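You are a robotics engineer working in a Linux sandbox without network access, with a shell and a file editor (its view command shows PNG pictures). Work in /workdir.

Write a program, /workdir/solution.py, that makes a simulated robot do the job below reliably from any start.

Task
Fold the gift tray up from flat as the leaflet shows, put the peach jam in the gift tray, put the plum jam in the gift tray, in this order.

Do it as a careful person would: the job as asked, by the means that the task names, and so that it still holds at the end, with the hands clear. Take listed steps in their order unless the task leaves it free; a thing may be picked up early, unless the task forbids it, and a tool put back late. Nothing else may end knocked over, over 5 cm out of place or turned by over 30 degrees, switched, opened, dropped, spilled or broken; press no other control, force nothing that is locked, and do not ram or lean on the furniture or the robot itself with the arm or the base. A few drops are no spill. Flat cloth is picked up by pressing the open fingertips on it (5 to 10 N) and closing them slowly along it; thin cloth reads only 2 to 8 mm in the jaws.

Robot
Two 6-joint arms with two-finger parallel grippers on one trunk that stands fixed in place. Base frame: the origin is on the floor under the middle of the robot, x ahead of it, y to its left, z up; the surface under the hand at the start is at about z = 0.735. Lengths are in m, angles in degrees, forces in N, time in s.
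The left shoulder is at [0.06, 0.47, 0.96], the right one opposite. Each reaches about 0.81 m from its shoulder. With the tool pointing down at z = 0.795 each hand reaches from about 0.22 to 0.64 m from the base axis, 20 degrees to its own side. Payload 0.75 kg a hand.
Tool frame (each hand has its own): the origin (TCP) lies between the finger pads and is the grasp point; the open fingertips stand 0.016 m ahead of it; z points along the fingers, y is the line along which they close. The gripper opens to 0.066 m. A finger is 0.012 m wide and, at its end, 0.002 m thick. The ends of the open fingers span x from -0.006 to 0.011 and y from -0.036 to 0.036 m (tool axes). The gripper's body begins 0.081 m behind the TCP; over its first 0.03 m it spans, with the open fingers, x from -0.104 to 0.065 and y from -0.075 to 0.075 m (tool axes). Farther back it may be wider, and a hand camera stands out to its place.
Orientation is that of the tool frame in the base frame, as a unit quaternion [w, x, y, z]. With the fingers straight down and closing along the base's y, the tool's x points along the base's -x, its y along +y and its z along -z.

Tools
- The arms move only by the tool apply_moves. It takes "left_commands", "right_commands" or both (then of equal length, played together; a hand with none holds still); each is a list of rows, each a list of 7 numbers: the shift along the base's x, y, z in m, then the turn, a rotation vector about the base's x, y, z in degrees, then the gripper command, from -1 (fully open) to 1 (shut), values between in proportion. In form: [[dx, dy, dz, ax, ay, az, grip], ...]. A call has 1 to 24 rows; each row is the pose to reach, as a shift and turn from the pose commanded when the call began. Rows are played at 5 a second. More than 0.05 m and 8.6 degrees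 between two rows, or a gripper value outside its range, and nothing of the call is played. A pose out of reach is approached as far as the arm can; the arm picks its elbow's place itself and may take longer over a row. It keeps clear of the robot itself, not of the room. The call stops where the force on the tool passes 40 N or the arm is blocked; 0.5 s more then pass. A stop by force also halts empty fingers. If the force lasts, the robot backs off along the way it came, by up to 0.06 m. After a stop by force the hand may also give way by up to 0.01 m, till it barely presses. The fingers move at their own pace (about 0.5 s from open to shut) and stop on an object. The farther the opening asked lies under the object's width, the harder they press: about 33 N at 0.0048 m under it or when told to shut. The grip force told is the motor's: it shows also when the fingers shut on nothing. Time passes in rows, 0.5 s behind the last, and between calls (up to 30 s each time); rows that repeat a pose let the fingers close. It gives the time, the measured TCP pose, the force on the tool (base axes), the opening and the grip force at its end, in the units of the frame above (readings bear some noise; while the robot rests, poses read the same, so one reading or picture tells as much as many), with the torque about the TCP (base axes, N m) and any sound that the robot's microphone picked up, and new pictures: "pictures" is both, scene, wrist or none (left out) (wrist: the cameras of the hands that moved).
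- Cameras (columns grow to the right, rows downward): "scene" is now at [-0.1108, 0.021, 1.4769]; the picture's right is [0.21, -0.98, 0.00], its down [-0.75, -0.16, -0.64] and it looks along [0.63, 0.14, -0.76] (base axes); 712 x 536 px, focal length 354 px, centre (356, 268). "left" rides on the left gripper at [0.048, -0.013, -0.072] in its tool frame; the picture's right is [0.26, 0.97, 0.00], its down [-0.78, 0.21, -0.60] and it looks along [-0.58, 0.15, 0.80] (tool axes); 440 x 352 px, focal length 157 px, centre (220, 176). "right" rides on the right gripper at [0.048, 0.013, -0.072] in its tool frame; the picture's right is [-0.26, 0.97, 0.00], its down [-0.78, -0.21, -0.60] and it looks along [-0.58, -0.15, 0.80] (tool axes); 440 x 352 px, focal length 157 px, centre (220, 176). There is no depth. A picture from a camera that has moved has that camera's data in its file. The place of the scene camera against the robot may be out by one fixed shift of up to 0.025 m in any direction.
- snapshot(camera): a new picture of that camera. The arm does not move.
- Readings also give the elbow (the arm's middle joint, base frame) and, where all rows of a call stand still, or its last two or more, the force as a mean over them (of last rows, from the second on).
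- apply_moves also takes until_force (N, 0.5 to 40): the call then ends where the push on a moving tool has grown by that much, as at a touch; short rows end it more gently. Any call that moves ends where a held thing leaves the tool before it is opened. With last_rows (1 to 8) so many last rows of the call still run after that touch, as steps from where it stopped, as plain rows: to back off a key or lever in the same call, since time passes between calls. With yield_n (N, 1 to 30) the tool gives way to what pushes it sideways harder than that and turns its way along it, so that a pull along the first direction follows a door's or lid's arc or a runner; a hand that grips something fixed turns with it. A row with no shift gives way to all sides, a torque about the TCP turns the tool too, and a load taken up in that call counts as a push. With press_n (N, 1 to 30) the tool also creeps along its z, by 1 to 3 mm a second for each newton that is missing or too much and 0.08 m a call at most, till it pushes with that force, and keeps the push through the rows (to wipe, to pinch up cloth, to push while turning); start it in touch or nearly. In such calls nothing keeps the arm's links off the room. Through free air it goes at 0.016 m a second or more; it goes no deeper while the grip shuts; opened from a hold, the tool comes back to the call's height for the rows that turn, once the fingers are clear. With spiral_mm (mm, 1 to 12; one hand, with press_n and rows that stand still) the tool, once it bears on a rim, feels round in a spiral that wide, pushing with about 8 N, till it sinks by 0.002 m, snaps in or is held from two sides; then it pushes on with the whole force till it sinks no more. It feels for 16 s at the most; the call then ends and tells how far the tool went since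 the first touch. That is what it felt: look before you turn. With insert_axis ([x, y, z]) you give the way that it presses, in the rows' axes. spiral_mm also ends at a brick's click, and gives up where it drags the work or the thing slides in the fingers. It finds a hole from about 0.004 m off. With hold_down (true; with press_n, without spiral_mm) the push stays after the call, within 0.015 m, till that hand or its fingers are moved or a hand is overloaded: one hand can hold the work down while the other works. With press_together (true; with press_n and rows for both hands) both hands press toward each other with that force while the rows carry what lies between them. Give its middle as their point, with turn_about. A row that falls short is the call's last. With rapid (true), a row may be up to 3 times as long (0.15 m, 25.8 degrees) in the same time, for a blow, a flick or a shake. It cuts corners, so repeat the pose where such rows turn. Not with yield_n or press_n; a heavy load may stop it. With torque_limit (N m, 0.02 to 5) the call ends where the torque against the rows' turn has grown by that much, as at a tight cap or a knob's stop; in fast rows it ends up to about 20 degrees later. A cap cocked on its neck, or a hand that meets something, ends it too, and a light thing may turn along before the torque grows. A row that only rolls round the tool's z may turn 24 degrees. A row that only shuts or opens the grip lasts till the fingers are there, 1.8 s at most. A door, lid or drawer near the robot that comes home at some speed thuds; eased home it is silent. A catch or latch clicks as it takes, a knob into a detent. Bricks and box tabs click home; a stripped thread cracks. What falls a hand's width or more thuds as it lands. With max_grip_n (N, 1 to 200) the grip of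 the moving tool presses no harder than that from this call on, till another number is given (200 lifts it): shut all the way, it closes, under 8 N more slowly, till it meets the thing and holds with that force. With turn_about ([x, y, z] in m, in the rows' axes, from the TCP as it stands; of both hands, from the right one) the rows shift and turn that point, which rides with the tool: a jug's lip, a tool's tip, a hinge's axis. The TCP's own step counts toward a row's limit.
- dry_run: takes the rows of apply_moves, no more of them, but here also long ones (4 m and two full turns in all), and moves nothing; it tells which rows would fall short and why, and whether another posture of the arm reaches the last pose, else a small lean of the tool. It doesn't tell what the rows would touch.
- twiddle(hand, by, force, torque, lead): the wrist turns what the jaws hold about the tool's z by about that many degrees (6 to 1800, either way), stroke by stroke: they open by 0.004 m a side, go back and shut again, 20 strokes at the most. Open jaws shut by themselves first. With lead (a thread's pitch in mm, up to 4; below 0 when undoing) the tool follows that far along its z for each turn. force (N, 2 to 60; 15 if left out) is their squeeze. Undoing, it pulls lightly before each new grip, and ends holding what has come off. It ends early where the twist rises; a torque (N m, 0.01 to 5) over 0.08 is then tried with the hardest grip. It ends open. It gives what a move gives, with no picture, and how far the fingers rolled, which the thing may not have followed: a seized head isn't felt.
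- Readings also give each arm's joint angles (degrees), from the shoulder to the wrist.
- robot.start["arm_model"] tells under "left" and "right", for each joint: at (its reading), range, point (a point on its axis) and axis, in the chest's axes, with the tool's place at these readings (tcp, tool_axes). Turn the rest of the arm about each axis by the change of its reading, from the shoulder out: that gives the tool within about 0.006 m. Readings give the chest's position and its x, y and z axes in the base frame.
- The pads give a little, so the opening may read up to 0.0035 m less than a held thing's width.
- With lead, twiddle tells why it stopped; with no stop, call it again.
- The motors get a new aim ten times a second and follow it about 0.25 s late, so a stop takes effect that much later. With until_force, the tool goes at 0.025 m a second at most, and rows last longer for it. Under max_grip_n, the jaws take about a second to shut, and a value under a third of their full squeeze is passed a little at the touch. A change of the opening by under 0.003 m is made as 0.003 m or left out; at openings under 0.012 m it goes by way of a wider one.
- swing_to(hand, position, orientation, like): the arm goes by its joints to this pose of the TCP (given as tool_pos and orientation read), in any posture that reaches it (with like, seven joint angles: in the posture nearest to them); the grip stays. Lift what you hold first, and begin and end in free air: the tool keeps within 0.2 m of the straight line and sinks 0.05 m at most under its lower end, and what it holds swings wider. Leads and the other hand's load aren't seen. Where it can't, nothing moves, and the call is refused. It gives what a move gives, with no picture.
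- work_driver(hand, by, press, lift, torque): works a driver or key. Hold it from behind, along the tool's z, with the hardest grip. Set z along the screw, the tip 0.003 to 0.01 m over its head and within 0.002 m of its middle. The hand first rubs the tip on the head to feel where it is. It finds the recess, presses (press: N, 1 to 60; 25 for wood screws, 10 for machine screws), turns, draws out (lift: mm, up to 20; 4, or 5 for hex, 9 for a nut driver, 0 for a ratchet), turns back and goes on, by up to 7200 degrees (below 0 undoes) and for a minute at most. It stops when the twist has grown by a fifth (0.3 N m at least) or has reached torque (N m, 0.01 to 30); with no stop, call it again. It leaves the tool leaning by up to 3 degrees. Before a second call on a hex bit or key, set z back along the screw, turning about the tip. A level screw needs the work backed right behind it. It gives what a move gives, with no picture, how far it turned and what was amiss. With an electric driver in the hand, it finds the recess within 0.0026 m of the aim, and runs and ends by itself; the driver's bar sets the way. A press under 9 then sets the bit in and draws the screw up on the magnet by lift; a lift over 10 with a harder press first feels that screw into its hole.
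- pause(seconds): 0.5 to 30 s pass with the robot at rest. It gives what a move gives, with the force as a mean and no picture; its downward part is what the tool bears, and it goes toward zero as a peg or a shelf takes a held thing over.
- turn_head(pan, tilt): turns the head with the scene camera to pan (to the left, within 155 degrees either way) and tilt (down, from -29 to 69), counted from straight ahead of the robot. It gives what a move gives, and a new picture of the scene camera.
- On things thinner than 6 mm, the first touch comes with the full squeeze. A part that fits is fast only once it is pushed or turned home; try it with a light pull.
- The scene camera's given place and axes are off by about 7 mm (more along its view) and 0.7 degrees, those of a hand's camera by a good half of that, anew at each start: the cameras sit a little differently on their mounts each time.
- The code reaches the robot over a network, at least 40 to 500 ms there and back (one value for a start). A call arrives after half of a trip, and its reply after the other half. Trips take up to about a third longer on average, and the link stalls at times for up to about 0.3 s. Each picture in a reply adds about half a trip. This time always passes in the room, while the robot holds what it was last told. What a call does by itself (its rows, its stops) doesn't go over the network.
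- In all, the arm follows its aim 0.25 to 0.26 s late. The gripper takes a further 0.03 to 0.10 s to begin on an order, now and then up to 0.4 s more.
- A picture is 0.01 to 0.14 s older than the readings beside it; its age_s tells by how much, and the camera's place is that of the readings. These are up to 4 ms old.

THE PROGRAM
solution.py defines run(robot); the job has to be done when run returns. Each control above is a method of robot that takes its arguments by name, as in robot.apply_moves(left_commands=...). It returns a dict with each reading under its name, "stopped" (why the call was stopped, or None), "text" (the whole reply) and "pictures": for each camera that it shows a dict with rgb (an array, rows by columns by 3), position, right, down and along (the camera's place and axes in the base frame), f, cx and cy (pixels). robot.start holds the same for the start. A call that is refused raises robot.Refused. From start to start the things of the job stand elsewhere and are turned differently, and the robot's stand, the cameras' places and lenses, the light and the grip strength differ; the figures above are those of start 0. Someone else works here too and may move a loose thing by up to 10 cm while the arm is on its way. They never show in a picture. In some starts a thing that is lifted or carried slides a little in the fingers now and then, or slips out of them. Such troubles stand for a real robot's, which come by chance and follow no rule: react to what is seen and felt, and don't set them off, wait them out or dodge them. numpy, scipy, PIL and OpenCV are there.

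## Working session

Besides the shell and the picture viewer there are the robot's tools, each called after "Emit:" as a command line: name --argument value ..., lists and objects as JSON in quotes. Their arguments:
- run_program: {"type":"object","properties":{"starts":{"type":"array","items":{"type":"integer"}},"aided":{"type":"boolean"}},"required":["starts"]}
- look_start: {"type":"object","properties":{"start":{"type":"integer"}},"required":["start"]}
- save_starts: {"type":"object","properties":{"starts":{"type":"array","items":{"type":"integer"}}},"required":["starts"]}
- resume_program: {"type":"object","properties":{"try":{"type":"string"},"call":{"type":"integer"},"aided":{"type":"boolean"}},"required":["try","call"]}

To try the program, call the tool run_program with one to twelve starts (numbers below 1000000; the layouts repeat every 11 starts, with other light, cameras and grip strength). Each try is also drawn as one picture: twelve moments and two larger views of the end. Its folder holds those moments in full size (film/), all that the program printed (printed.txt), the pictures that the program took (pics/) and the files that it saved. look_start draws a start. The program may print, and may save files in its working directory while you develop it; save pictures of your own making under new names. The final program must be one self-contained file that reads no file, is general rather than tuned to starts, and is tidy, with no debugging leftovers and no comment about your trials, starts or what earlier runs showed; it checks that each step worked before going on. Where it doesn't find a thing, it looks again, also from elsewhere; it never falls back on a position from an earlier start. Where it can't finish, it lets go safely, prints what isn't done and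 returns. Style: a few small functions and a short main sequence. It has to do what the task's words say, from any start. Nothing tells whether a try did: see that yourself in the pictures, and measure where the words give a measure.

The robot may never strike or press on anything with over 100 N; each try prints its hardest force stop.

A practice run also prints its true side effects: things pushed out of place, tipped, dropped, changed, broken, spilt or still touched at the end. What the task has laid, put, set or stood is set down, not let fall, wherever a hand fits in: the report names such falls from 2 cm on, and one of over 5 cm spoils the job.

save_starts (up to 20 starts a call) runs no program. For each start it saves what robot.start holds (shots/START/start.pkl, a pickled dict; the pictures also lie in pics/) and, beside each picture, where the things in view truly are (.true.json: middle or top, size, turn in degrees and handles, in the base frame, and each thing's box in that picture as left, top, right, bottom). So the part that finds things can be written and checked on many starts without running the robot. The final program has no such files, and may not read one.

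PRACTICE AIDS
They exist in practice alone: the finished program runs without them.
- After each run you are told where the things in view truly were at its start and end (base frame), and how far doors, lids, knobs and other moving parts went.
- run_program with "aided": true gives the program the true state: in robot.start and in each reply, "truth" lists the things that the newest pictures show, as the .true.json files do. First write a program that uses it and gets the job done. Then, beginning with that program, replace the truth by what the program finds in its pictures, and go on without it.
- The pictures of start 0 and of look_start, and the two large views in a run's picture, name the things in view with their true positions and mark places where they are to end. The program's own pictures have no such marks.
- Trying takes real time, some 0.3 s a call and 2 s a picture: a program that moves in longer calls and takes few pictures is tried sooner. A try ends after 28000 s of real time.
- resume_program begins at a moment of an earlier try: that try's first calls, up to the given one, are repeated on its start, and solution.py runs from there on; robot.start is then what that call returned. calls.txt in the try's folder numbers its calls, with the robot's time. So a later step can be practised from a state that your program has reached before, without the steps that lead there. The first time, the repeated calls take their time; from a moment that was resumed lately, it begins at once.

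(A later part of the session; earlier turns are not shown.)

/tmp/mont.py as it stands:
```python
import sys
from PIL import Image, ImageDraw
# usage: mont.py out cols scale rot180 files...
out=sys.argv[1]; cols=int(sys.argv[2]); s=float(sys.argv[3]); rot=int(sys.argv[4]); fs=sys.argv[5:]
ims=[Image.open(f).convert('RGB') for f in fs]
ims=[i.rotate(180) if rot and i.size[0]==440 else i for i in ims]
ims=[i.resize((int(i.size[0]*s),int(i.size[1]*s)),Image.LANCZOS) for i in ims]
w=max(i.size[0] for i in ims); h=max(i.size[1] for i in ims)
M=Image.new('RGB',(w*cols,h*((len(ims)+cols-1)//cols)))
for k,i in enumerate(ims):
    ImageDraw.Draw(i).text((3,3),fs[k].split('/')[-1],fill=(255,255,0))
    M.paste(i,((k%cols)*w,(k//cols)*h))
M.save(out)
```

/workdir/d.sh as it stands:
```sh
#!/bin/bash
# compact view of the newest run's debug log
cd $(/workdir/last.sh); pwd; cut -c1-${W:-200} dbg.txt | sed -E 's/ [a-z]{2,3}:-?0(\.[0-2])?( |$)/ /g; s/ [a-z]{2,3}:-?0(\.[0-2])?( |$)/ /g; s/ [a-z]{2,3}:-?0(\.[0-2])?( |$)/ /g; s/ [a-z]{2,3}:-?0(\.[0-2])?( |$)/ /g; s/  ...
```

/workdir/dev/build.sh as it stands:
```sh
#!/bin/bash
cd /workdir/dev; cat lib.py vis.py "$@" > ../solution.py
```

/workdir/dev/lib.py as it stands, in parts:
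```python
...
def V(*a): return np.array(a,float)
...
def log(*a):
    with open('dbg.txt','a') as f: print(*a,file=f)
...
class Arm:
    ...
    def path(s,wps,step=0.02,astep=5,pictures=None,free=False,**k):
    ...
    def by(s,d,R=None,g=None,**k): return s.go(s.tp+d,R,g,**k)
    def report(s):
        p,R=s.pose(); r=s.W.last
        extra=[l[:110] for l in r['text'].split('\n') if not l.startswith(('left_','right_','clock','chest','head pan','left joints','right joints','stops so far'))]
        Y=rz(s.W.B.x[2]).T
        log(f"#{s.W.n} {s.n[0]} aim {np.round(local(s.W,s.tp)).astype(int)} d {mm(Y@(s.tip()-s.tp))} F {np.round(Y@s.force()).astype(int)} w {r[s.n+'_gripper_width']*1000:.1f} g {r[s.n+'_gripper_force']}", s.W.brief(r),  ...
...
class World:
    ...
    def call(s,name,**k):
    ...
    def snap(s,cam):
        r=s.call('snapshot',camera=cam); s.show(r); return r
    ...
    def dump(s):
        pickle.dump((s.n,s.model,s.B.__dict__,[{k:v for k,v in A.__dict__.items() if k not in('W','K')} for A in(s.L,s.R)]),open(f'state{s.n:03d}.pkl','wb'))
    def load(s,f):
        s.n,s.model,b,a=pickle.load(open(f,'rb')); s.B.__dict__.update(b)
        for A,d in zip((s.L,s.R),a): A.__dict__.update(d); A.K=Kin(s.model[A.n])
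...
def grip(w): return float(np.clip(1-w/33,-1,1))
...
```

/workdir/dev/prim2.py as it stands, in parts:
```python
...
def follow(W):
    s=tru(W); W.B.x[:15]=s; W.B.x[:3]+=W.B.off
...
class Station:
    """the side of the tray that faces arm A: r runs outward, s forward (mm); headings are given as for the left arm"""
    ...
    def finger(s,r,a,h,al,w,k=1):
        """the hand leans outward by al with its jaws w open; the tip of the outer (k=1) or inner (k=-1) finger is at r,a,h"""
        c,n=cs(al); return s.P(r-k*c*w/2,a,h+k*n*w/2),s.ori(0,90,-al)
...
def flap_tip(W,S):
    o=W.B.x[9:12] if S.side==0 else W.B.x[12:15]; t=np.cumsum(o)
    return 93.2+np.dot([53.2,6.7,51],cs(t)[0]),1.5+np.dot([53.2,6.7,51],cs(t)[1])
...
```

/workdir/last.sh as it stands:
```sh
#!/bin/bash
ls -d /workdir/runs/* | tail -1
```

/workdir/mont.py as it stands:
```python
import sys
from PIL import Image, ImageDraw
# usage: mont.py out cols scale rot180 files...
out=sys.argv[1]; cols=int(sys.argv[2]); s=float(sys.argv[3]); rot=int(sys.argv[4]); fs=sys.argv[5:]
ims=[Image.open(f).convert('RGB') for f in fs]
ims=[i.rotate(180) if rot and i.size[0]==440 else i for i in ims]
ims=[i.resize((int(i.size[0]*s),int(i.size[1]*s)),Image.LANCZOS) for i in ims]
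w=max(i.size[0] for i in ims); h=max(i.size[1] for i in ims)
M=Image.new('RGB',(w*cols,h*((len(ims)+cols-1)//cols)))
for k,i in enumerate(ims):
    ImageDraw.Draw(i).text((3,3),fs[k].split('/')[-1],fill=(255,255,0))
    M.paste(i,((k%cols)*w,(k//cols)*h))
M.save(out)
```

```bash
cd /workdir; W=230 ./d.sh | tail -45; ls runs/053_start0; ls pics | head; ls start0 start0/pics
```

```text
/workdir/runs/053_start0
#150 r aim [-5 62 25] d [-0.5 -0.4 0.4] F [1 -1 4] w 40.4 g 0.0 | [324 -108] 90 bw:78.8 fw:73.3 lbe:77.4 lfe:80.4 rbe:79 rfe:79.1
#151 r aim [-5 57 25] d [0.4 -0.5 0.1] F [-5 5 4] w 2.4 g 23.6 | [325 -108] 91 tilt1 bw:91.5 fw:73.3 lbe:77.3 lfe:80.3 rbe:78.9 rfe:79
#152 r aim [-5 56 55] d [-0.7 0.3 -1.6] F [-1 2 -8] w 1.6 g 32.9 | [324 -110] 90 tilt14 bw:76.7 fw:73.3 lbe:77.3 lfe:80.3 rbe:78.9 rfe:79
#153 l aim [192 12 22] d [-2.6 -3.5 3.8] F [6 4 6] w 66.0 g 0.1 | [324 -109] 90 tilt15 bw:76.1 fw:73.3 lbe:77.3 lfe:80.3 rbe:78.9 rfe:79
 TRUTH | [324 -109] 90 tilt15 bw:76.1 fw:73.3 lbe:77.3 lfe:80.3 rbe:78.9 rfe:79
#155 l aim [167 12 28] d [0.5 -0.3 -0.3] F [-1 -1 -7] w 66.0 g 0.1 | [324 -109] 90 tilt15 bw:75.7 fw:73.3 lbe:77.3 lfe:80.3 rbe:78.9 rfe:79
#156 r aim [-5 57 25] d [-0.8 -0.7 0.] F [-4 1 19] w 1.6 g 33.5 | [325 -110] 90 bw:90.6 fw:73.3 lbe:77.3 lfe:80.3 rbe:78.9 rfe:79 riw:2.6 row:5.8 rwt:3
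#157 l aim [155 12 54] d [2.5 -1. -2.3] F [2 1 -8] w 66.0 g 1.0 | [325 -110] 90 bw:90.3 fw:73.3 lbe:77.3 lfe:80.3 rbe:79.1 rfe:79 riw:8.1 row:13.8 rwt:9.3
#158 l aim [133 12 80] d [3.5 -1.2 -4.] F [5 2 -6] w 66.0 g 0.1 | [325 -110] 90 bw:88.6 fw:73.3 lbe:77.3 lfe:80.3 rbe:80.6 rfe:79 riw:12.6 row:27.8 rwt:14.3
#159 l aim [104 12 96] d [2.6 -1.8 -1.7] F [11 7 2] w 66.0 g 0.4 | [325 -110] 90 bw:89.5 fw:73.3 lbe:77.3 lfe:80.3 rbe:86.6 rfe:79 riw:7.3 row:54.6 rwt:8.5
#160 l aim [72 12 100] d [3. -1.6 -0.6] F [12 7 2] w 66.0 g 0.2 | [325 -110] 90 bw:89.8 fw:73.2 lbe:77.3 lfe:80.3 rbe:88.6 rfe:84.9 riw:6 row:77.2 rwt:7.2
#161 l aim [61 12 99] d [2.6 -1.7 -0.4] F [14 7 1] w 66.0 g 0.1 | [325 -110] 90 bw:89.9 fw:73.2 lbe:77.3 lfe:80.3 rbe:89.2 rfe:87.7 riw:5.7 row:84.9 rwt:6.8
#162 l aim [61 12 99] d [2. -1.6 -0.7] F [12 6 1] w 66.0 g 0.7 | [325 -110] 90 bw:90.1 fw:73.2 lbe:77.3 lfe:80.3 rbe:89.2 rfe:88.1 riw:5 row:85.9 rwt:6
#163 l aim [54 12 98] d [1.8 -0.6 -1.1] F [0 -2 6] w 58.4 g 1.5 | [325 -110] 90 bw:90.2 fw:73.2 lbe:77.3 lfe:80.3 rbe:90.1 rfe:91.1 riw:8.7 row:90.5 rwt:11.4
#164 l aim [43 12 91] d [2.2 -0.6 -1.] F [16 7 4] w 52.8 g 1.0 | [325 -110] 90 bw:90.2 fw:73.2 lbe:77.3 lfe:80.3 rbe:90.2 rfe:93.8 riw:12.4 row:90.6 rwt:35.2
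#165 l aim [43 12 91] d [1.2 -0.9 -1.2] F [13 7 4] w 52.8 g 1.0 | [325 -110] 90 bw:90.2 fw:73.2 lbe:77.3 lfe:80.3 rbe:90.2 rfe:94 riw:12.4 row:90.6 rwt:36.5
#166 l aim [134 12 139] d [-0.1 -0.9 0.9] F [-12 -7 -3] w 66.0 g 0.0 | [325 -110] 90 bw:90.3 fw:73.2 lbe:77.3 lfe:80.3 rbe:86.8 rfe:79.1 riw:1.5 row:50 rwt:17.1
#167 r aim [-5 57 25] d [-0.7 0.5 -1.8] F [-3 3 5] w 39.6 g 0.1 | [325 -110] 90 bw:81.2 fw:73.2 lbe:77.3 lfe:80.3 rbe:79.3 rfe:79.1 riw:1.5 row:49.8 rwt:17.1
#168 r aim [-5 62 90] d [0.6 -0.3 -1.4] F [-1 1 -8] w 39.6 g 0.2 | [325 -110] 90 bw:81.2 fw:73.2 lbe:77.3 lfe:80.3 rbe:79.3 rfe:79.1 riw:1.5 row:49.8 rwt:17.1
#169 r aim [-97 0 62] d [0.9 -1.3 0.2] F [2 -2 5] w 59.6 g 0.1 | [325 -110] 90 bw:81.2 fw:73.2 lbe:77.3 lfe:80.3 rbe:79.3 rfe:79.1 riw:1.5 row:49.8 rwt:17.1
 TRUTH | [325 -110] 90 bw:81.2 fw:73.2 lbe:77.3 lfe:80.3 rbe:79.3 rfe:79.1 riw:1.5 row:49.8 rwt:17.1
#171 r aim [-97 0 53] d [0.4 -0.2 0.] F [-2 2 12] w 59.2 g 0.1 | [328 -109] 90 bw:81.3 fw:77.4 lbe:76.6 lfe:80 rbe:79.2 rfe:79.1 riw:1.4 row:49.5 rwt:17.1
#172 r aim [-84 0 44] d [-7.5 -0.1 0.9] F [-14 9 24] w 29.6 g 0.1 | [329 -105] 90 bw:92.5 fw:85.7 lbe:78.5 lfe:82.2 rbe:88.1 rfe:82.2 riw:1.4 row:46.2 rwt:17
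 TRUTH | [329 -105] 90 bw:92.5 fw:85.7 lbe:78.6 lfe:82.3 rbe:88.1 rfe:82.1 riw:1.4 row:46.2 rwt:17
#174 l aim [194 0 63] d [-0.9 -1.4 2.4] F [-2 -2 4] w 60.0 g 0.1 | [329 -104] 90 bw:92.5 fw:85.7 lbe:79.4 lfe:83 rbe:88.1 rfe:82.1 riw:1.4 row:46.2 rwt:17
#175 l aim [137 0 65] d [0.9 -0.6 -0.5] F [9 5 4] w 60.0 g 0.1 | [329 -104] 90 bw:92.5 fw:85.7 lbe:79.8 lfe:83.3 rbe:88.8 rfe:86.6 riw:2 row:70.4 rwt:19.3
#176 l aim [113 0 65] d [1.9 0.6 -1.] F [10 7 3] w 60.0 g 0.1 | [329 -104] 90 bw:92.4 fw:85.7 lbe:80.3 lfe:83.7 rbe:89.4 rfe:89.1 riw:2 row:87.2 rwt:19.6
#177 l aim [93 0 60] d [4.2 -1. -3.1] F [14 8 4] w 59.6 g 0.1 | [329 -104] 90 bw:92.4 fw:85.7 lbe:81 lfe:84.2 rbe:89.9 rfe:90 riw:9.7 row:90.5 rwt:43.2
#178 l aim [79 0 50] d [2.8 -1.8 -1.9] F [12 6 4] w 56.8 g 0.1 | [329 -104] 90 bw:92.4 fw:85.7 lbe:81.4 lfe:84.5 rbe:89.9 rfe:89.7 riw:11.7 row:90.2 rwt:69
#179 l aim [73 0 39] d [2.9 -2.4 -1.] F [12 6 7] w 56.8 g 0.8 | [329 -104] 90 bw:91.9 fw:85.4 lbe:83.2 lfe:85.9 rbe:89.7 rfe:89.7 riw:30.6 row:90.1 rwt:69.7
#180 l aim [73 0 31] d [2.6 -1. -3.4] F [11 7 5] w 51.2 g 0.1 | [329 -104] 90 bw:91.7 fw:85.2 lbe:84.3 lfe:86.8 rbe:89.6 rfe:89.6 riw:51.2 row:90 rwt:70.4
#181 l aim [77 0 24] d [2.3 0.2 -3.3] F [12 8 4] w 43.2 g 0.9 | [329 -104] 90 bw:91.6 fw:85.2 lbe:84.8 lfe:87.2 rbe:89.5 rfe:89.5 riw:67.3 row:89.9 rwt:70.8
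#182 l aim [81 0 18] d [1.6 1.1 -2.9] F [13 8 5] w 31.2 g 0.7 | [329 -104] 90 bw:91.6 fw:85.1 lbe:85.2 lfe:87.5 rbe:89.5 rfe:89.5 riw:83.8 row:89.7 rwt:71.1
#183 l aim [86 0 15] d [2.7 1.4 -5.4] F [15 8 2] w 20.8 g 0.4 | [329 -105] 90 bw:91.6 fw:85.2 lbe:87.1 lfe:89.1 rbe:89.5 rfe:89.4 riw:102 row:89.3 rwt:69.9
#184 l aim [90 0 15] d [0.5 1.6 -2.5] F [12 8 2] w 8.8 g 13.0 | [329 -105] 90 tilt1 bw:91.6 fw:85.2 lbe:88.3 lfe:90 low:1.6 rbe:89.6 rfe:89.6 riw:110 row:90 rwt:69.8
#185 l aim [90 0 15] d [0.6 1.6 -3.] F [-1 0 2] w 8.4 g 22.3 | [329 -105] 90 tilt1 bw:91.6 fw:85.2 lbe:88.4 lfe:90.1 low:1.6 rbe:89.6 rfe:89.5 riw:110 row:90 rwt:70
#186 l aim [90 0 15] d [0.7 1.4 -3.4] F [0 -1 3] w 8.4 g 22.7 | [329 -105] 90 tilt1 bw:91.6 fw:85.2 lbe:88.5 lfe:90.2 low:1.6 rbe:89.6 rfe:89.5 riw:110 row:90 rwt:70
 TRUTH | [329 -105] 90 tilt1 bw:91.6 fw:85.2 lbe:88.5 lfe:90.2 low:1.6 rbe:89.6 rfe:89.5 riw:110 row:90 rwt:70.1
#188 l aim [90 0 15] d [0.8 1.4 -3.6] F [-1 0 3] w 39.6 g 0.5 | [329 -105] 90 bw:91.7 fw:85.3 lbe:88.1 lfe:89.9 rbe:89.5 rfe:89.3 riw:97.6 row:88.6 rwt:63.6
#189 l aim [90 0 80] d [0.1 1.6 -0.1] F [2 1 -6] w 39.6 g 0.0 | [329 -105] 90 bw:92.3 fw:85.8 lbe:88.5 lfe:90.2 rbe:88.2 rfe:83.3 riw:62.1 row:51.4 rwt:39.6
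 TRUTH | [329 -105] 90 bw:92.3 fw:85.8 lbe:88.5 lfe:90.2 rbe:88.2 rfe:83.3 riw:62.1 row:51.3 rwt:39.6
190 364.1 s snapshot
calls.txt
dbg.txt
film
film.png
log.pkl
p154_left.png
p170_right.png
p173_right.png
p187_right.png
p190_scene.png
pics
printed.txt
solution.py
state168.pkl
state173.pkl
state183.pkl
state187.pkl
state190.pkl
start0:
pics

start0/pics:
000_left.json
000_left.png
000_right.json
000_right.png
000_scene.json
000_scene.png
```

View /workdir/runs/053_start0/film.png

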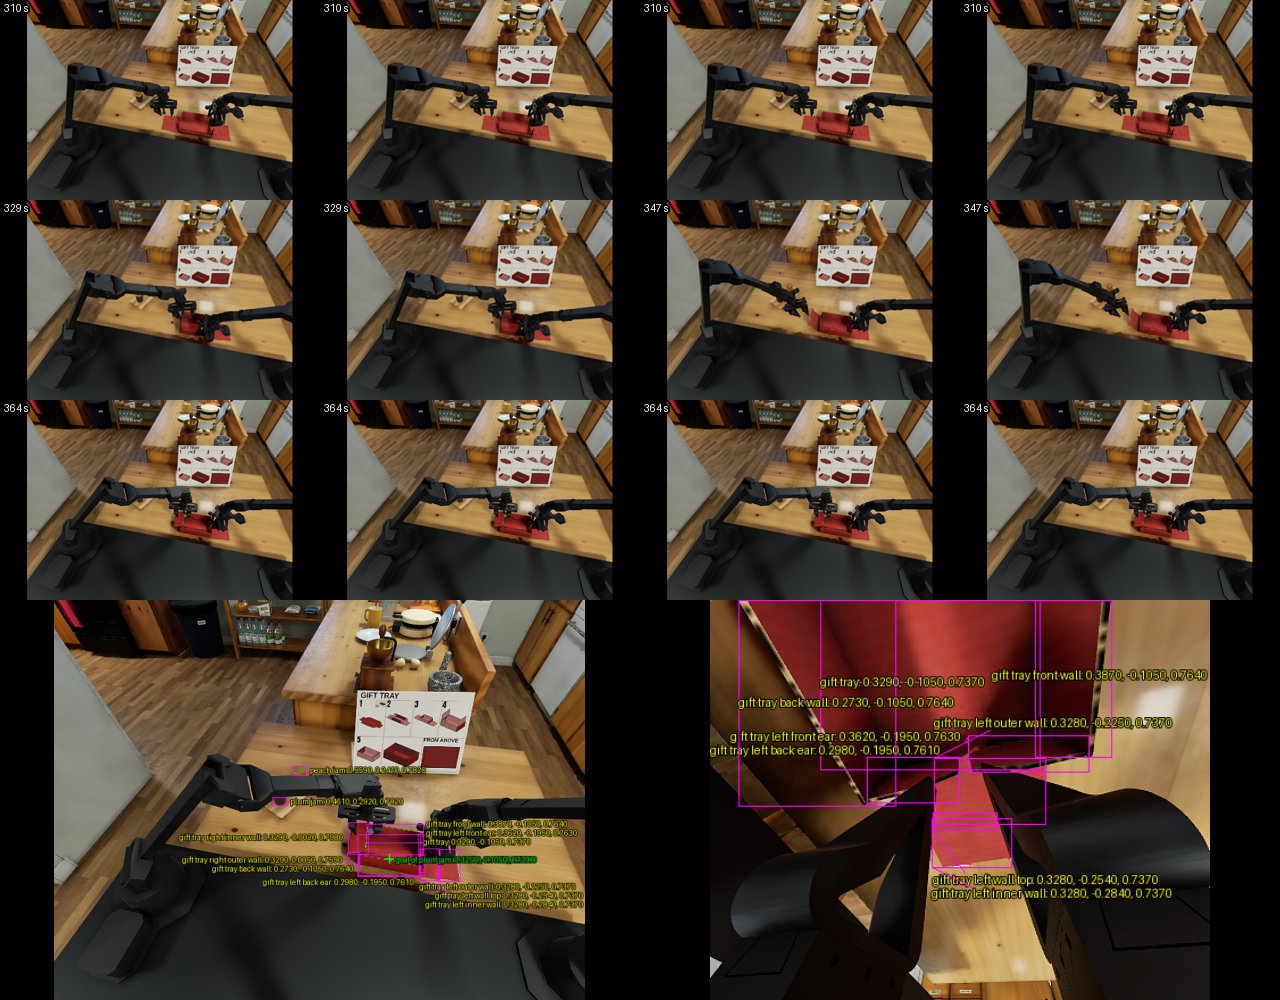

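```bash
cd /workdir; mkdir -p /tmp/v; python3 mont.py /tmp/v/a.png 2 2 0 runs/053_start0/p173_right.png runs/053_start0/p187_right.png; cat runs/053_start0/printed.txt | head; python3 - <<'E'
import pickle
L=pickle.load(open('/workdir/runs/053_start0/log.pkl','rb'))
for t in L[-1]['truth']: print(t)
E
```

```text
{'name': 'gift tray', 'centre': [0.329, -0.105, 0.737], 'size': [0.186, 0.113, 0.003], 'yaw': 90.0, 'tilt': 0, 'foot_top_z': [0.735, 0.739]}
{'name': 'peach jam', 'centre': [0.559, 0.241, 0.782], 'size': [0.05, 0.05, 0.071], 'yaw': 71.0, 'tilt': 0, 'foot_top_z': [0.747, 0.818]}
{'name': 'gift tray inside', 'top': [0.325, -0.105, 0.739], 'size': [0.142, 0.086], 'yaw': 90.0}
{'name': 'plum jam', 'centre': [0.461, 0.292, 0.782], 'size': [0.05, 0.05, 0.071], 'yaw': 51.0, 'tilt': 0, 'foot_top_z': [0.747, 0.818]}
{'name': 'gift tray right inner wall', 'centre': [0.329, -0.002, 0.798], 'handles': [[0.329, -0.018, 0.806]], 'moves': 'turns', 'axis': [1.0, 0.0, 0.0], 'pivot': [0.329, 0.021, 0.786], 'now': 62.1, 'shut_open': [90.0, 0.0]}
{'name': 'gift tray left back ear', 'centre': [0.298, -0.195, 0.761], 'handles': [[0.317, -0.196, 0.756]], 'moves': 'turns', 'axis': [0.04, -0.01, 1.0], 'pivot': [0.273, -0.194, 0.764], 'now': 88.5, 'shut_open': [90.0, 0.0]}
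{'name': 'gift tray left front ear', 'centre': [0.362, -0.195, 0.763], 'handles': [[0.342, -0.195, 0.761]], 'moves': 'turns', 'axis': [-0.07, 0.01, -1.0], 'pivot': [0.387, -0.195, 0.764], 'now': 90.2, 'shut_open': [90.0, 0.0]}
{'name': 'gift tray right wall top', 'centre': [0.329, 0.021, 0.783], 'moves': 'turns', 'axis': [1.0, 0.0, 0.0], 'pivot': [0.329, 0.022, 0.779], 'now': 39.6, 'shut_open': [90.0, 0.0]}
{'name': 'gift tray left outer wall', 'centre': [0.328, -0.225, 0.737], 'moves': 'turns', 'axis': [-1.0, 0.0, 0.0], 'pivot': [0.329, -0.198, 0.736], 'now': 1.0, 'shut_open': [90.0, 0.0]}
{'name': 'gift tray right front ear', 'centre': [0.363, -0.012, 0.765], 'handles': [[0.343, -0.01, 0.762]], 'moves': 'turns', 'axis': [0.07, -0.01, 1.0], 'pivot': [0.388, -0.015, 0.765], 'now': 83.3, 'shut_open': [90.0, 0.0]}
{'name': 'gift tray right outer wall', 'centre': [0.329, 0.005, 0.759], 'moves': 'turns', 'axis': [1.0, 0.0, 0.0], 'pivot': [0.329, -0.011, 0.738], 'now': 51.3, 'shut_open': [90.0, 0.0]}
{'name': 'gift tray right back ear', 'centre': [0.298, -0.014, 0.762], 'handles': [[0.318, -0.013, 0.757]], 'moves': 'turns', 'axis': [-0.04, 0.01, -1.0], 'pivot': [0.274, -0.015, 0.765], 'now': 88.2, 'shut_open': [90.0, 0.0]}
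{'name': 'gift tray left wall top', 'centre': [0.328, -0.254, 0.737], 'moves': 'turns', 'axis': [-1.0, 0.0, 0.0], 'pivot': [0.328, -0.251, 0.737], 'now': -0.0, 'shut_open': [90.0, 0.0]}
{'name': 'gift tray left inner wall', 'centre': [0.328, -0.284, 0.737], 'handles': [[0.328, -0.302, 0.737]], 'moves': 'turns', 'axis': [-1.0, 0.0, 0.0], 'pivot': [0.328, -0.258, 0.737], 'now': 0.0, 'shut_open': [90.0, 0.0]}
{'name': 'gift tray back wall', 'centre': [0.273, -0.105, 0.764], 'moves': 'turns', 'axis': [0.0, 1.0, 0.01], 'pivot': [0.272, -0.104, 0.737], 'now': 92.3, 'shut_open': [90.0, 0.0]}
{'name': 'gift tray front wall', 'centre': [0.387, -0.105, 0.764], 'moves': 'turns', 'axis': [0.0, -1.0, -0.01], 'pivot': [0.385, -0.105, 0.737], 'now': 85.8, 'shut_open': [90.0, 0.0]}
```

```bash
cd /workdir/runs; for d in 04[1-9]_start0 05[0-3]_start0; do echo == $d; grep -E "riw:(1[0-9][0-9]|[6-9][0-9])" $d/dbg.txt | grep -v TRUTH | sed -E 's/.*\| //; s/ lbe:[0-9.]+//; s/ lfe:[0-9.]+//' | awk 'NR%3==1' | cut -c1-130 | head -5; done; grep -rl -i "click" */dbg.txt */printed.txt | head
```

```text
== 041_start0
== 042_start0
== 043_start0
[ 336 -108] 91 bw:76.3 fw:75.1 rbe:103 rfe:102 riw:73.5 row:93.3 rwt:44.7 stopped in row 1 (left hand): the held thing left the to
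== 044_start0
[ 337 -109] 91 bw:76.3 fw:75.6 rbe:98 rfe:98.2 riw:69.5 row:91.8 rwt:51.6
[ 336 -108] 90 bw:76.5 fw:76.3 rbe:89 rfe:89 riw:97 row:88.4 rwt:45.1
[ 337 -108] 90 bw:77.3 fw:77.3 rbe:88.2 rfe:88.2 riw:83.6 row:85.3 rwt:42.6
== 045_start0
[ 336 -107] 91 bw:76.2 fw:75.1 rbe:95 riw:83 row:90.8 rwt:46.8
[ 336 -107] 91 bw:77.1 fw:76.4 rbe:89.3 riw:110 row:89.2 rwt:40.9
[ 336 -105] 91 tilt1 bw:78.4 fw:78.2 low:1.2 rbe:89.3 riw:112 row:89.3 rwt:44.7
[ 338 -108] 90 tilt1 bw:80.8 fw:80.7 rbe:89.9 riw:122 row:90.5 rwt:57.6
[ 338 -104] 91 bw:81 fw:78.7 rbe:80.1 riw:71.1 row:52.6 rwt:37.5
== 046_start0
[ 337 -108] 90 tilt1 bw:81.7 fw:81.6 rbe:89.9 riw:120 row:90.4 rwt:59.9
[ 336 -102] 91 tilt1 bw:81.9 fw:81.8 rbe:89.9 riw:118 row:90.4 rwt:61.3
[335 -95] 91 bw:81.9 fw:81.8 rbe:89.5 riw:113 row:89.7 rwt:56.4
[336 -99] 91 bw:81.9 fw:81.8 rbe:89.9 riw:119 row:90.4 rwt:60.1
== 047_start0
== 048_start0
[ 330 -117] 89 tilt4 bw:91.1 fw:87.2 low:3.8 rbe:79.2 rfe:79 riw:67 row:8.8 rwt:4.4 stopped in row 13 (left hand): the force on th
== 049_start0
[ 327 -107] 90 bw:78.7 fw:73.3 rbe:79 rfe:79 riw:62.3 rwt:6
== 050_start0
[ 326 -107] 90 bw:78.7 fw:73.3 rbe:78.9 rfe:79 riw:60.4 row:42.3 rwt:15.9
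[ 326 -107] 90 bw:78.7 fw:73.2 rbe:86.6 rfe:86.8 riw:127 row:25.6 rwt:12.2
[ 326 -107] 90 bw:78.7 fw:73.2 rbe:79.1 rfe:79.1 riw:72.6 row:13.2 rwt:3.5
[ 320 -107] 90 bw:78.6 fw:73.2 rbe:79 rfe:79.1 riw:72.5 row:12.7 rwt:3.5
[ 322 -107] 90 bw:91.8 fw:86.7 rbe:78.6 rfe:79 riw:72.4 row:4.5 rwt:3.5
== 051_start0
== 052_start0
[ 318 -105] 90 bw:89.6 fw:85.8 rbe:89.6 rfe:89.6 riw:78.3 row:90 rwt:10.4
[ 318 -105] 90 bw:89.7 fw:85.8 rbe:89.3 rfe:89.2 riw:130 row:87.5 rwt:10
[ 318 -103] 90 bw:90.1 fw:86.1 rbe:90 rfe:90 riw:130 row:90.5 rwt:34.5
[ 320 -106] 89 tilt3 bw:90.1 fw:86.3 low:3.1 rbe:89.9 rfe:89.9 riw:124 row:90.6 rwt:54.8
== 053_start0
[ 329 -104] 90 bw:91.6 fw:85.2 rbe:89.5 rfe:89.5 riw:67.3 row:89.9 rwt:70.8
[ 329 -105] 90 tilt1 bw:91.6 fw:85.2 low:1.6 rbe:89.6 rfe:89.6 riw:110 row:90 rwt:69.8
[ 329 -105] 90 bw:91.7 fw:85.3 rbe:89.5 rfe:89.3 riw:97.6 row:88.6 rwt:63.6
```

```bash
cd /workdir/dev; cat > e33.py <<'E'
def run(robot):
    W=World(robot); L,R=W.L,W.R; B=W.B
    W.load('/workdir/runs/053_start0/state183.pkl'); follow(W); W.quiet=False; S=Station(W,L); A=L
    A.path([(*S.finger(76,0,28,4,21,-1),grip(21))])
    A.path([(*S.finger(89.5,0,30,2,0),1)]*3,max_grip_n=200)
    for h,N in((27,6),(24,12),(20,18),(16,24),(12,28)):
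        A.path([(*S.finger(89.5,0,h,2,0),1,V(0,0,-N),'soft')]*2)
    W.snap('left'); W.dump()
    A.path([(A.tp,None,1,V(0,0,0),'soft'),(A.tp,None,grip(40))],max_grip_n=200); A.by(V(0,0,.065))
E
./build.sh prim.py prim2.py e33.py
```

```text
(no output)
```

Emit:
resume_program --try "053_start0" --call 183 --aided true

```text
start 0: the program crashed; ended at 365 s after 7 calls; force stops 1, the hardest at 41 N; side effects: gift tray left front ear is still touched; gift tray left back ear is still touched; gift tray right side is still touched; gift tray right inner is still touched; picture: runs/054_start0/film.png
truly, at the start (base frame, m): gift tray middle [0.42, -0.012, 0.736], turned -66.0 degrees; peach jam middle [0.559, 0.241, 0.782], turned 71.0 degrees; gift tray inside top [0.423, -0.01, 0.738], turned -66.0 degrees; plum jam middle [0.461, 0.292, 0.782], turned 51.0 degrees; gift tray front wall middle [0.344, -0.047, 0.736], turned to -0.0 degrees (shut 90.0, open 0.0); gift tray right front ear middle [0.393, -0.15, 0.736], turned to -0.0 degrees (shut 90.0, open 0.0); gift tray left front ear middle [0.298, 0.058, 0.736], turned to -0.0 degrees (shut 90.0, open 0.0); gift tray right outer wall middle [0.469, -0.121, 0.736], turned to 0.0 degrees (shut 90.0, open 0.0); gift tray left outer wall middle [0.37, 0.097, 0.736], turned to 0.0 degrees (shut 90.0, open 0.0); gift tray right wall top middle [0.482, -0.148, 0.736], turned to -0.0 degrees (shut 90.0, open 0.0); gift tray back wall middle [0.495, 0.022, 0.736], turned to -0.0 degrees (shut 90.0, open 0.0); gift tray left wall top middle [0.358, 0.124, 0.736], turned to -0.0 degrees (shut 90.0, open 0.0); gift tray right inner wall middle [0.494, -0.175, 0.736], turned to -0.0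 degrees (shut 90.0, open 0.0); gift tray right back ear middle [0.542, -0.083, 0.736], turned to -0.0 degrees (shut 90.0, open 0.0); gift tray left back ear middle [0.447, 0.126, 0.736], turned to 0.0 degrees (shut 90.0, open 0.0); gift tray left inner wall middle [0.345, 0.151, 0.736], turned to -0.0 degrees (shut 90.0, open 0.0)
truly, at the end (base frame, m): gift tray middle [0.328, -0.106, 0.736], turned 90.0 degrees; peach jam middle [0.559, 0.241, 0.782], turned 71.0 degrees; gift tray inside top [0.324, -0.106, 0.738], turned 90.0 degrees; plum jam middle [0.461, 0.292, 0.782], turned 51.0 degrees; gift tray right inner wall middle [0.327, -0.019, 0.766], turned to 110.6 degrees (shut 90.0, open 0.0); gift tray right outer wall middle [0.327, -0.012, 0.763], turned to 90.0 degrees (shut 90.0, open 0.0); gift tray right wall top middle [0.327, -0.016, 0.791], turned to 69.5 degrees (shut 90.0, open 0.0); gift tray right front ear middle [0.361, -0.015, 0.764], turned to 89.6 degrees (shut 90.0, open 0.0); gift tray right back ear middle [0.296, -0.016, 0.761], turned to 89.6 degrees (shut 90.0, open 0.0); gift tray left back ear middle [0.297, -0.195, 0.761], turned to 90.8 degrees (shut 90.0, open 0.0); gift tray left front ear middle [0.362, -0.195, 0.764], turned to 91.6 degrees (shut 90.0, open 0.0); gift tray left outer wall middle [0.329, -0.226, 0.737], turned to 1.0 degrees (shut 90.0, open 0.0); gift tray left wall top middle [0.329, -0.255, 0.737], turned to -0.0 degrees (shut 90.0, open 0.0); gift tray left inner wall middle [0.329, -0.285, 0.738], turned to 0.0 degrees (shut 90.0, open 0.0); gift tray front wall middle [0.386, -0.105, 0.763], turned to 85.2 degrees (shut 90.0, open 0.0); gift tray back wall middle [0.272, -0.106, 0.763], turned to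 91.6 degrees (shut 90.0, open 0.0)
truly, parts that move: gift tray front wall turns from 90 (shut) to 0 (open) degrees: -0 at the start, -0 to 85.7 on the way, 85.2 at the end; gift tray right front ear turns from 90 (shut) to 0 (open) degrees: -0 at the start, -0 to 94 on the way, 89.6 at the end; gift tray left front ear turns from 90 (shut) to 0 (open) degrees: -0 at the start, -0 to 92 on the way, 91.6 at the end; gift tray right outer wall turns from 90 (shut) to 0 (open) degrees: 0 at the start, 0 to 90.6 on the way, 90 at the end; gift tray left outer wall turns from 90 (shut) to 0 (open) degrees: 0 at the start, 0 to 2.1 on the way, 1 at the end; gift tray right wall top turns from 90 (shut) to 0 (open) degrees: -0 at the start, -0.1 to 71.1 on the way, 69.5 at the end; gift tray back wall turns from 90 (shut) to 0 (open) degrees: -0 at the start, -0 to 92.5 on the way, 91.6 at the end; gift tray left wall top turns from 90 (shut) to 0 (open) degrees: -0 at the start, -0.1 to -0 on the way, -0 at the end
Traceback (most recent call last):
  File "solution.py", line 605, in run
    A.path([(*S.finger(89.5,0,h,2,0),1,V(0,0,-N),'soft')]*2)
    ~~~~~~^^^^^^^^^^^^^^^^^^^^^^^^^^^^^^^^^^^^^^^^^^^^^^^^^^
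  File "solution.py", line 107, in path
    if not s.took(ch[-1],r,free): break
           ~~~~~~^^^^^^^^^^^^^^^
  File "solution.py", line 92, in took
    s.report(); raise RuntimeError('stopped')
                ^^^^^^^^^^^^^^^^^^^^^^^^^^^^^
RuntimeError: stopped
```

```bash
cd /workdir; W=230 ./d.sh
```

```text
/workdir/runs/054_start0
#184 l aim [86 0 27] d [-1.4 1.4 0.1] F [-5 -2 -6] w 20.8 g 1.2 | [329 -105] 90 tilt1 bw:91.7 fw:85.2 lbe:88.9 lfe:90.5 low:2.1 rbe:89.5 rfe:89.3 riw:97.4 row:88.5 rwt:65
#185 l aim [90 0 30] d [-0.9 3.1 -3.2] F [14 10 1] w 8.4 g 33.1 | [328 -106] 90 tilt1 bw:91.6 fw:85.4 lbe:91.2 lfe:92 low:2 rbe:89.6 rfe:89.6 riw:111 row:90 rwt:69.1
#186 l aim [90 0 27] d [-0.3 3.7 -3.5] F [7 6 7] w 8.4 g 32.7 | [328 -106] 91 bw:91.6 fw:85.4 lbe:89.9 lfe:90.8 rbe:89.6 rfe:89.6 riw:111 row:90 rwt:69.5
#187 l aim [90 0 24] d [-0.3 3.5 -0.4] F [5 5 16] w 8.4 g 32.7 | [328 -106] 91 bw:91.6 fw:85.4 lbe:90 lfe:90.9 rbe:89.6 rfe:89.6 riw:111 row:90 rwt:69.4
#188 l aim [90 0 20] d [-0.2 3.3 3.7] F [5 5 23] w 8.4 g 32.8 | [328 -106] 90 bw:91.6 fw:85.4 lbe:90.1 lfe:90.9 rbe:89.6 rfe:89.6 riw:111 row:90 rwt:69.4
#189 l aim [90 0 16] d [-0. 2.8 7.4] F [-7 -3 36] w 8.4 g 32.5 | [328 -106] 90 bw:91.6 fw:85.4 lbe:90.2 lfe:91 rbe:89.6 rfe:89.6 riw:111 row:90 rwt:69.4
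#190 l aim [90 0 12] d [-0.3 3.6 11.1] F [2 1 2] w 8.4 g 33.3 | [328 -106] 90 bw:91.6 fw:85.2 lbe:90.8 lfe:91.5 rbe:89.6 rfe:89.6 riw:111 row:90 rwt:69.5 stopped in row 2 (left hand): the force on the tool passed its limit at 4
190 364.9 s apply_moves
           ~~~~~~^^^^^^^^^^^^^^^
  File "solution.py", line 92, in took
    s.report(); raise RuntimeError('stopped')
                ^^^^^^^^^^^^^^^^^^^^^^^^^^^^^
RuntimeError: stopped
```

```bash
cd /workdir/dev; cat > e34.py <<'E'
def run(robot):
    W=World(robot); L,R=W.L,W.R; B=W.B
    W.load('/workdir/runs/053_start0/state173.pkl'); follow(W); W.quiet=False; S=Station(W,L); A=L
    f=lambda r,h,al,w,N=0:(*S.finger(r,0,h,al,w,-1),grip(w),V(0,0,-N)); r,h=flap_tip(W,S)
    A.path([f(max(r,135)+14,h+15,35,60),f(max(r,135)+14,80,35,60)],free=True)
    A.path([f(112,82,35,60),f(88,82,35,60),f(68,77,35,60),f(58,68,34,52,2)],step=.012)
    for w in [f(68,62,32,36,4),f(76,58,30,26,8),f(77,55,30,25,14),f(77,55,30,25,20)]: A.path([w]*2,step=.012)
    W.call('pause',seconds=3); A.report(); W.dump()
    for w in [f(70,52,28,32,12),f(62,46,26,40,8),f(58,38,22,43,6),f(60,30,17,39,5),f(66,21,10,32,4),f(72,17,6,25,4),f(77,16,4,20,3),f(81,15,3,15,3)]: A.path([w],step=.012)
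    W.dump()
    for G in(8,200): A.path([(*S.finger(89.5,0,15,2,0),1)]*3,max_grip_n=G)
    W.snap('left'); W.dump()
    A.path([(A.tp,None,1),(A.tp,None,grip(40))],max_grip_n=200); A.by(V(0,0,.065))
E
./build.sh prim.py prim2.py e34.py
```

```text
(no output)
```

Emit:
resume_program --try "053_start0" --call 173 --aided true

```text
start 0: the program ran to its end; ended at 372 s after 20 calls; force stops 0; side effects: gift tray left front ear is still touched; gift tray left back ear is still touched; picture: runs/055_start0/film.png
truly, at the start (base frame, m): gift tray middle [0.42, -0.012, 0.736], turned -66.0 degrees; peach jam middle [0.559, 0.241, 0.782], turned 71.0 degrees; gift tray inside top [0.423, -0.01, 0.738], turned -66.0 degrees; plum jam middle [0.461, 0.292, 0.782], turned 51.0 degrees; gift tray front wall middle [0.344, -0.047, 0.736], turned to -0.0 degrees (shut 90.0, open 0.0); gift tray right front ear middle [0.393, -0.15, 0.736], turned to -0.0 degrees (shut 90.0, open 0.0); gift tray left front ear middle [0.298, 0.058, 0.736], turned to -0.0 degrees (shut 90.0, open 0.0); gift tray right outer wall middle [0.469, -0.121, 0.736], turned to 0.0 degrees (shut 90.0, open 0.0); gift tray left outer wall middle [0.37, 0.097, 0.736], turned to 0.0 degrees (shut 90.0, open 0.0); gift tray right wall top middle [0.482, -0.148, 0.736], turned to -0.0 degrees (shut 90.0, open 0.0); gift tray back wall middle [0.495, 0.022, 0.736], turned to -0.0 degrees (shut 90.0, open 0.0); gift tray left wall top middle [0.358, 0.124, 0.736], turned to -0.0 degrees (shut 90.0, open 0.0); gift tray right inner wall middle [0.494, -0.175, 0.736], turned to -0.0 degrees (shut 90.0, open 0.0); gift tray right back ear middle [0.542, -0.083, 0.736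], turned to -0.0 degrees (shut 90.0, open 0.0); gift tray left back ear middle [0.447, 0.126, 0.736], turned to 0.0 degrees (shut 90.0, open 0.0); gift tray left inner wall middle [0.345, 0.151, 0.736], turned to -0.0 degrees (shut 90.0, open 0.0)
truly, at the end (base frame, m): gift tray middle [0.328, -0.103, 0.738], turned 91.0 degrees; peach jam middle [0.559, 0.241, 0.782], turned 71.0 degrees; gift tray inside top [0.324, -0.103, 0.739], turned 91.0 degrees; plum jam middle [0.461, 0.292, 0.782], turned 51.0 degrees; gift tray right wall top middle [0.327, -0.012, 0.792], turned to 81.1 degrees (shut 90.0, open 0.0); gift tray left back ear middle [0.297, -0.194, 0.761], turned to 87.6 degrees (shut 90.0, open 0.0); gift tray left front ear middle [0.362, -0.193, 0.764], turned to 88.8 degrees (shut 90.0, open 0.0); gift tray right inner wall middle [0.327, -0.038, 0.781], turned to 37.9 degrees (shut 90.0, open 0.0); gift tray left outer wall middle [0.329, -0.223, 0.737], turned to 1.2 degrees (shut 90.0, open 0.0); gift tray right outer wall middle [0.327, -0.009, 0.765], turned to 88.2 degrees (shut 90.0, open 0.0); gift tray left wall top middle [0.329, -0.253, 0.737], turned to -0.0 degrees (shut 90.0, open 0.0); gift tray left inner wall middle [0.329, -0.282, 0.737], turned to 0.0 degrees (shut 90.0, open 0.0); gift tray back wall middle [0.272, -0.104, 0.764], turned to 91.5 degrees (shut 90.0, open 0.0); gift tray front wall middle [0.386, -0.103, 0.764], turned to 85.5 degrees (shut 90.0, open 0.0); small jam board middle [0.51, 0.267, 0.741], turned 63.0 degrees
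truly, parts that move: gift tray front wall turns from 90 (shut) to 0 (open) degrees: -0 at the start, -0 to 85.7 on the way, 85.5 at the end; gift tray right front ear turns from 90 (shut) to 0 (open) degrees: -0 at the start, -0 to 94 on the way, 89.3 at the end; gift tray left front ear turns from 90 (shut) to 0 (open) degrees: -0 at the start, -0 to 88.8 on the way, 88.8 at the end; gift tray right outer wall turns from 90 (shut) to 0 (open) degrees: 0 at the start, 0 to 90.6 on the way, 88.2 at the end; gift tray left outer wall turns from 90 (shut) to 0 (open) degrees: 0 at the start, 0 to 1.2 on the way, 1.2 at the end; gift tray right wall top turns from 90 (shut) to 0 (open) degrees: -0 at the start, -0.1 to 96.7 on the way, 81.1 at the end; gift tray back wall turns from 90 (shut) to 0 (open) degrees: -0 at the start, -0 to 92.5 on the way, 91.5 at the end; gift tray left wall top turns from 90 (shut) to 0 (open) degrees: -0 at the start, -0.1 to -0 on the way, -0 at the end
```

```bash
cd /workdir; W=250 ./d.sh | sed -E 's/ l[bf]e:[0-9.]+//g'
```

```text
/workdir/runs/055_start0
#174 l aim [194 0 63] d [-0.7 -1.3 2.] F [-2 -3 4] w 60.0 g 0.0 | [329 -104] 90 bw:92.5 fw:85.7 rbe:88.1 rfe:82.1 riw:1.4 row:46.2 rwt:17
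#175 l aim [80 0 54] d [3.1 -1.7 -1.9] F [12 8 5] w 51.6 g 0.2 | [329 -104] 90 bw:92.4 fw:85.7 rbe:89.9 rfe:90.1 riw:10.1 row:90.5 rwt:65.4
#176 l aim [83 0 52] d [2. -1.5 -2.2] F [6 3 3] w 36.0 g 0.1 | [329 -104] 90 bw:92.4 fw:85.7 rbe:89.9 rfe:88.5 riw:10.8 row:82.8 rwt:81.4
#177 l aim [87 0 52] d [0.1 -1.4 -1.2] F [2 2 2] w 28.0 g 6.7 | [329 -104] 90 bw:92.4 fw:85.7 rbe:89.9 rfe:88.6 riw:13.6 row:83.6 rwt:82.9
#178 l aim [88 0 49] d [-0.1 -1.6 1.7] F [-2 -4 18] w 27.6 g 8.3 | [329 -104] 90 bw:92.4 fw:85.7 rbe:89.9 rfe:88.6 riw:13.6 row:83.6 rwt:83
#179 l aim [88 0 49] d [0. -1.8 1.6] F [-3 -2 22] w 27.6 g 8.3 | [329 -104] 90 bw:92.4 fw:85.7 rbe:89.9 rfe:88.6 riw:13.8 row:83.6 rwt:82.9
#180 l aim [88 0 49] d [-0.1 -1.4 1.7] F [-4 -3 20] w 27.6 g 8.7 | [329 -104] 90 bw:92.4 fw:85.7 rbe:89.9 rfe:88.6 riw:13.8 row:83.6 rwt:82.9
#181 l aim [84 0 44] d [5. -1.7 5.1] F [21 10 22] w 31.2 g 0.0 | [329 -104] 90 bw:92.4 fw:85.7 rbe:89.9 rfe:88.7 riw:13.6 row:84.2 rwt:82.7
#182 l aim [80 0 37] d [1.6 -4.6 10.6] F [20 10 20] w 40.0 g 0.1 | [329 -104] 90 bw:92.4 fw:85.7 rbe:89.9 rfe:89.2 riw:15 row:88.1 rwt:78.5
#183 l aim [78 0 30] d [3.3 -1.5 -4.5] F [10 6 6] w 43.6 g 1.0 | [329 -104] 90 bw:91.5 fw:85.1 rbe:89.5 rfe:89.4 riw:37.4 row:89 rwt:94.1
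#184 l aim [79 0 24] d [1.7 0.2 -3.3] F [11 7 5] w 39.6 g 0.7 | [329 -104] 90 bw:91.5 fw:85.2 rbe:89.5 rfe:89.3 riw:42.8 row:89 rwt:95.9
#185 l aim [82 0 18] d [0.5 1. -2.2] F [12 8 5] w 32.0 g 1.1 | [329 -104] 90 bw:91.5 fw:85.3 rbe:89.5 rfe:89.3 riw:55.3 row:88.9 rwt:96.4
#186 l aim [84 0 16] d [-0.3 1.2 -2.6] F [13 8 4] w 25.2 g 0.7 | [329 -104] 90 bw:91.5 fw:85.5 rbe:89.5 rfe:89.3 riw:63.4 row:88.9 rwt:96.7
#187 l aim [87 0 15] d [-2.5 1.7 -1.5] F [11 7 3] w 23.2 g 21.7 | [328 -103] 90 bw:91.5 fw:85.5 rbe:89.5 rfe:89.4 riw:64 row:88.9 rwt:96.3
#188 l aim [88 0 15] d [-3.9 1.7 0.5] F [10 7 4] w 22.4 g 31.1 | [328 -103] 90 tilt1 bw:91.5 fw:85.4 rbe:89.5 rfe:89.4 riw:65.6 row:88.9 rwt:95.1
#189 l aim [90 0 15] d [-4.4 2.8 0.3] F [10 8 1] w 23.2 g 8.3 | [328 -103] 91 tilt1 bw:91.5 fw:85.4 low:1.2 rbe:89.5 rfe:89.4 riw:66.2 row:88.9 rwt:94.7
#190 l aim [90 0 15] d [-4.1 2.7 0.3] F [7 4 3] w 21.6 g 28.5 | [328 -103] 90 tilt1 bw:91.5 fw:85.4 low:1.2 rbe:89.5 rfe:89.4 riw:70.2 row:88.9 rwt:91.9
 TRUTH | [328 -103] 90 tilt1 bw:91.5 fw:85.4 low:1.2 rbe:89.5 rfe:89.4 riw:70.3 row:88.8 rwt:91.8
#192 l aim [90 0 15] d [-2.2 2.4 -0.] F [15 8 3] w 40.8 g 0.9 | [328 -103] 90 bw:91.5 fw:85.5 rbe:89.5 rfe:89.3 riw:61.9 row:88.8 rwt:91.2
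#193 l aim [90 0 80] d [-0.9 1.1 -0.6] F [1 0 -6] w 40.4 g 0.1 | [328 -103] 91 tilt1 bw:91.5 fw:85.5 low:1.2 rbe:89.4 rfe:89.3 riw:37.9 row:88.2 rwt:81.2
193 371.8 s apply_moves
```

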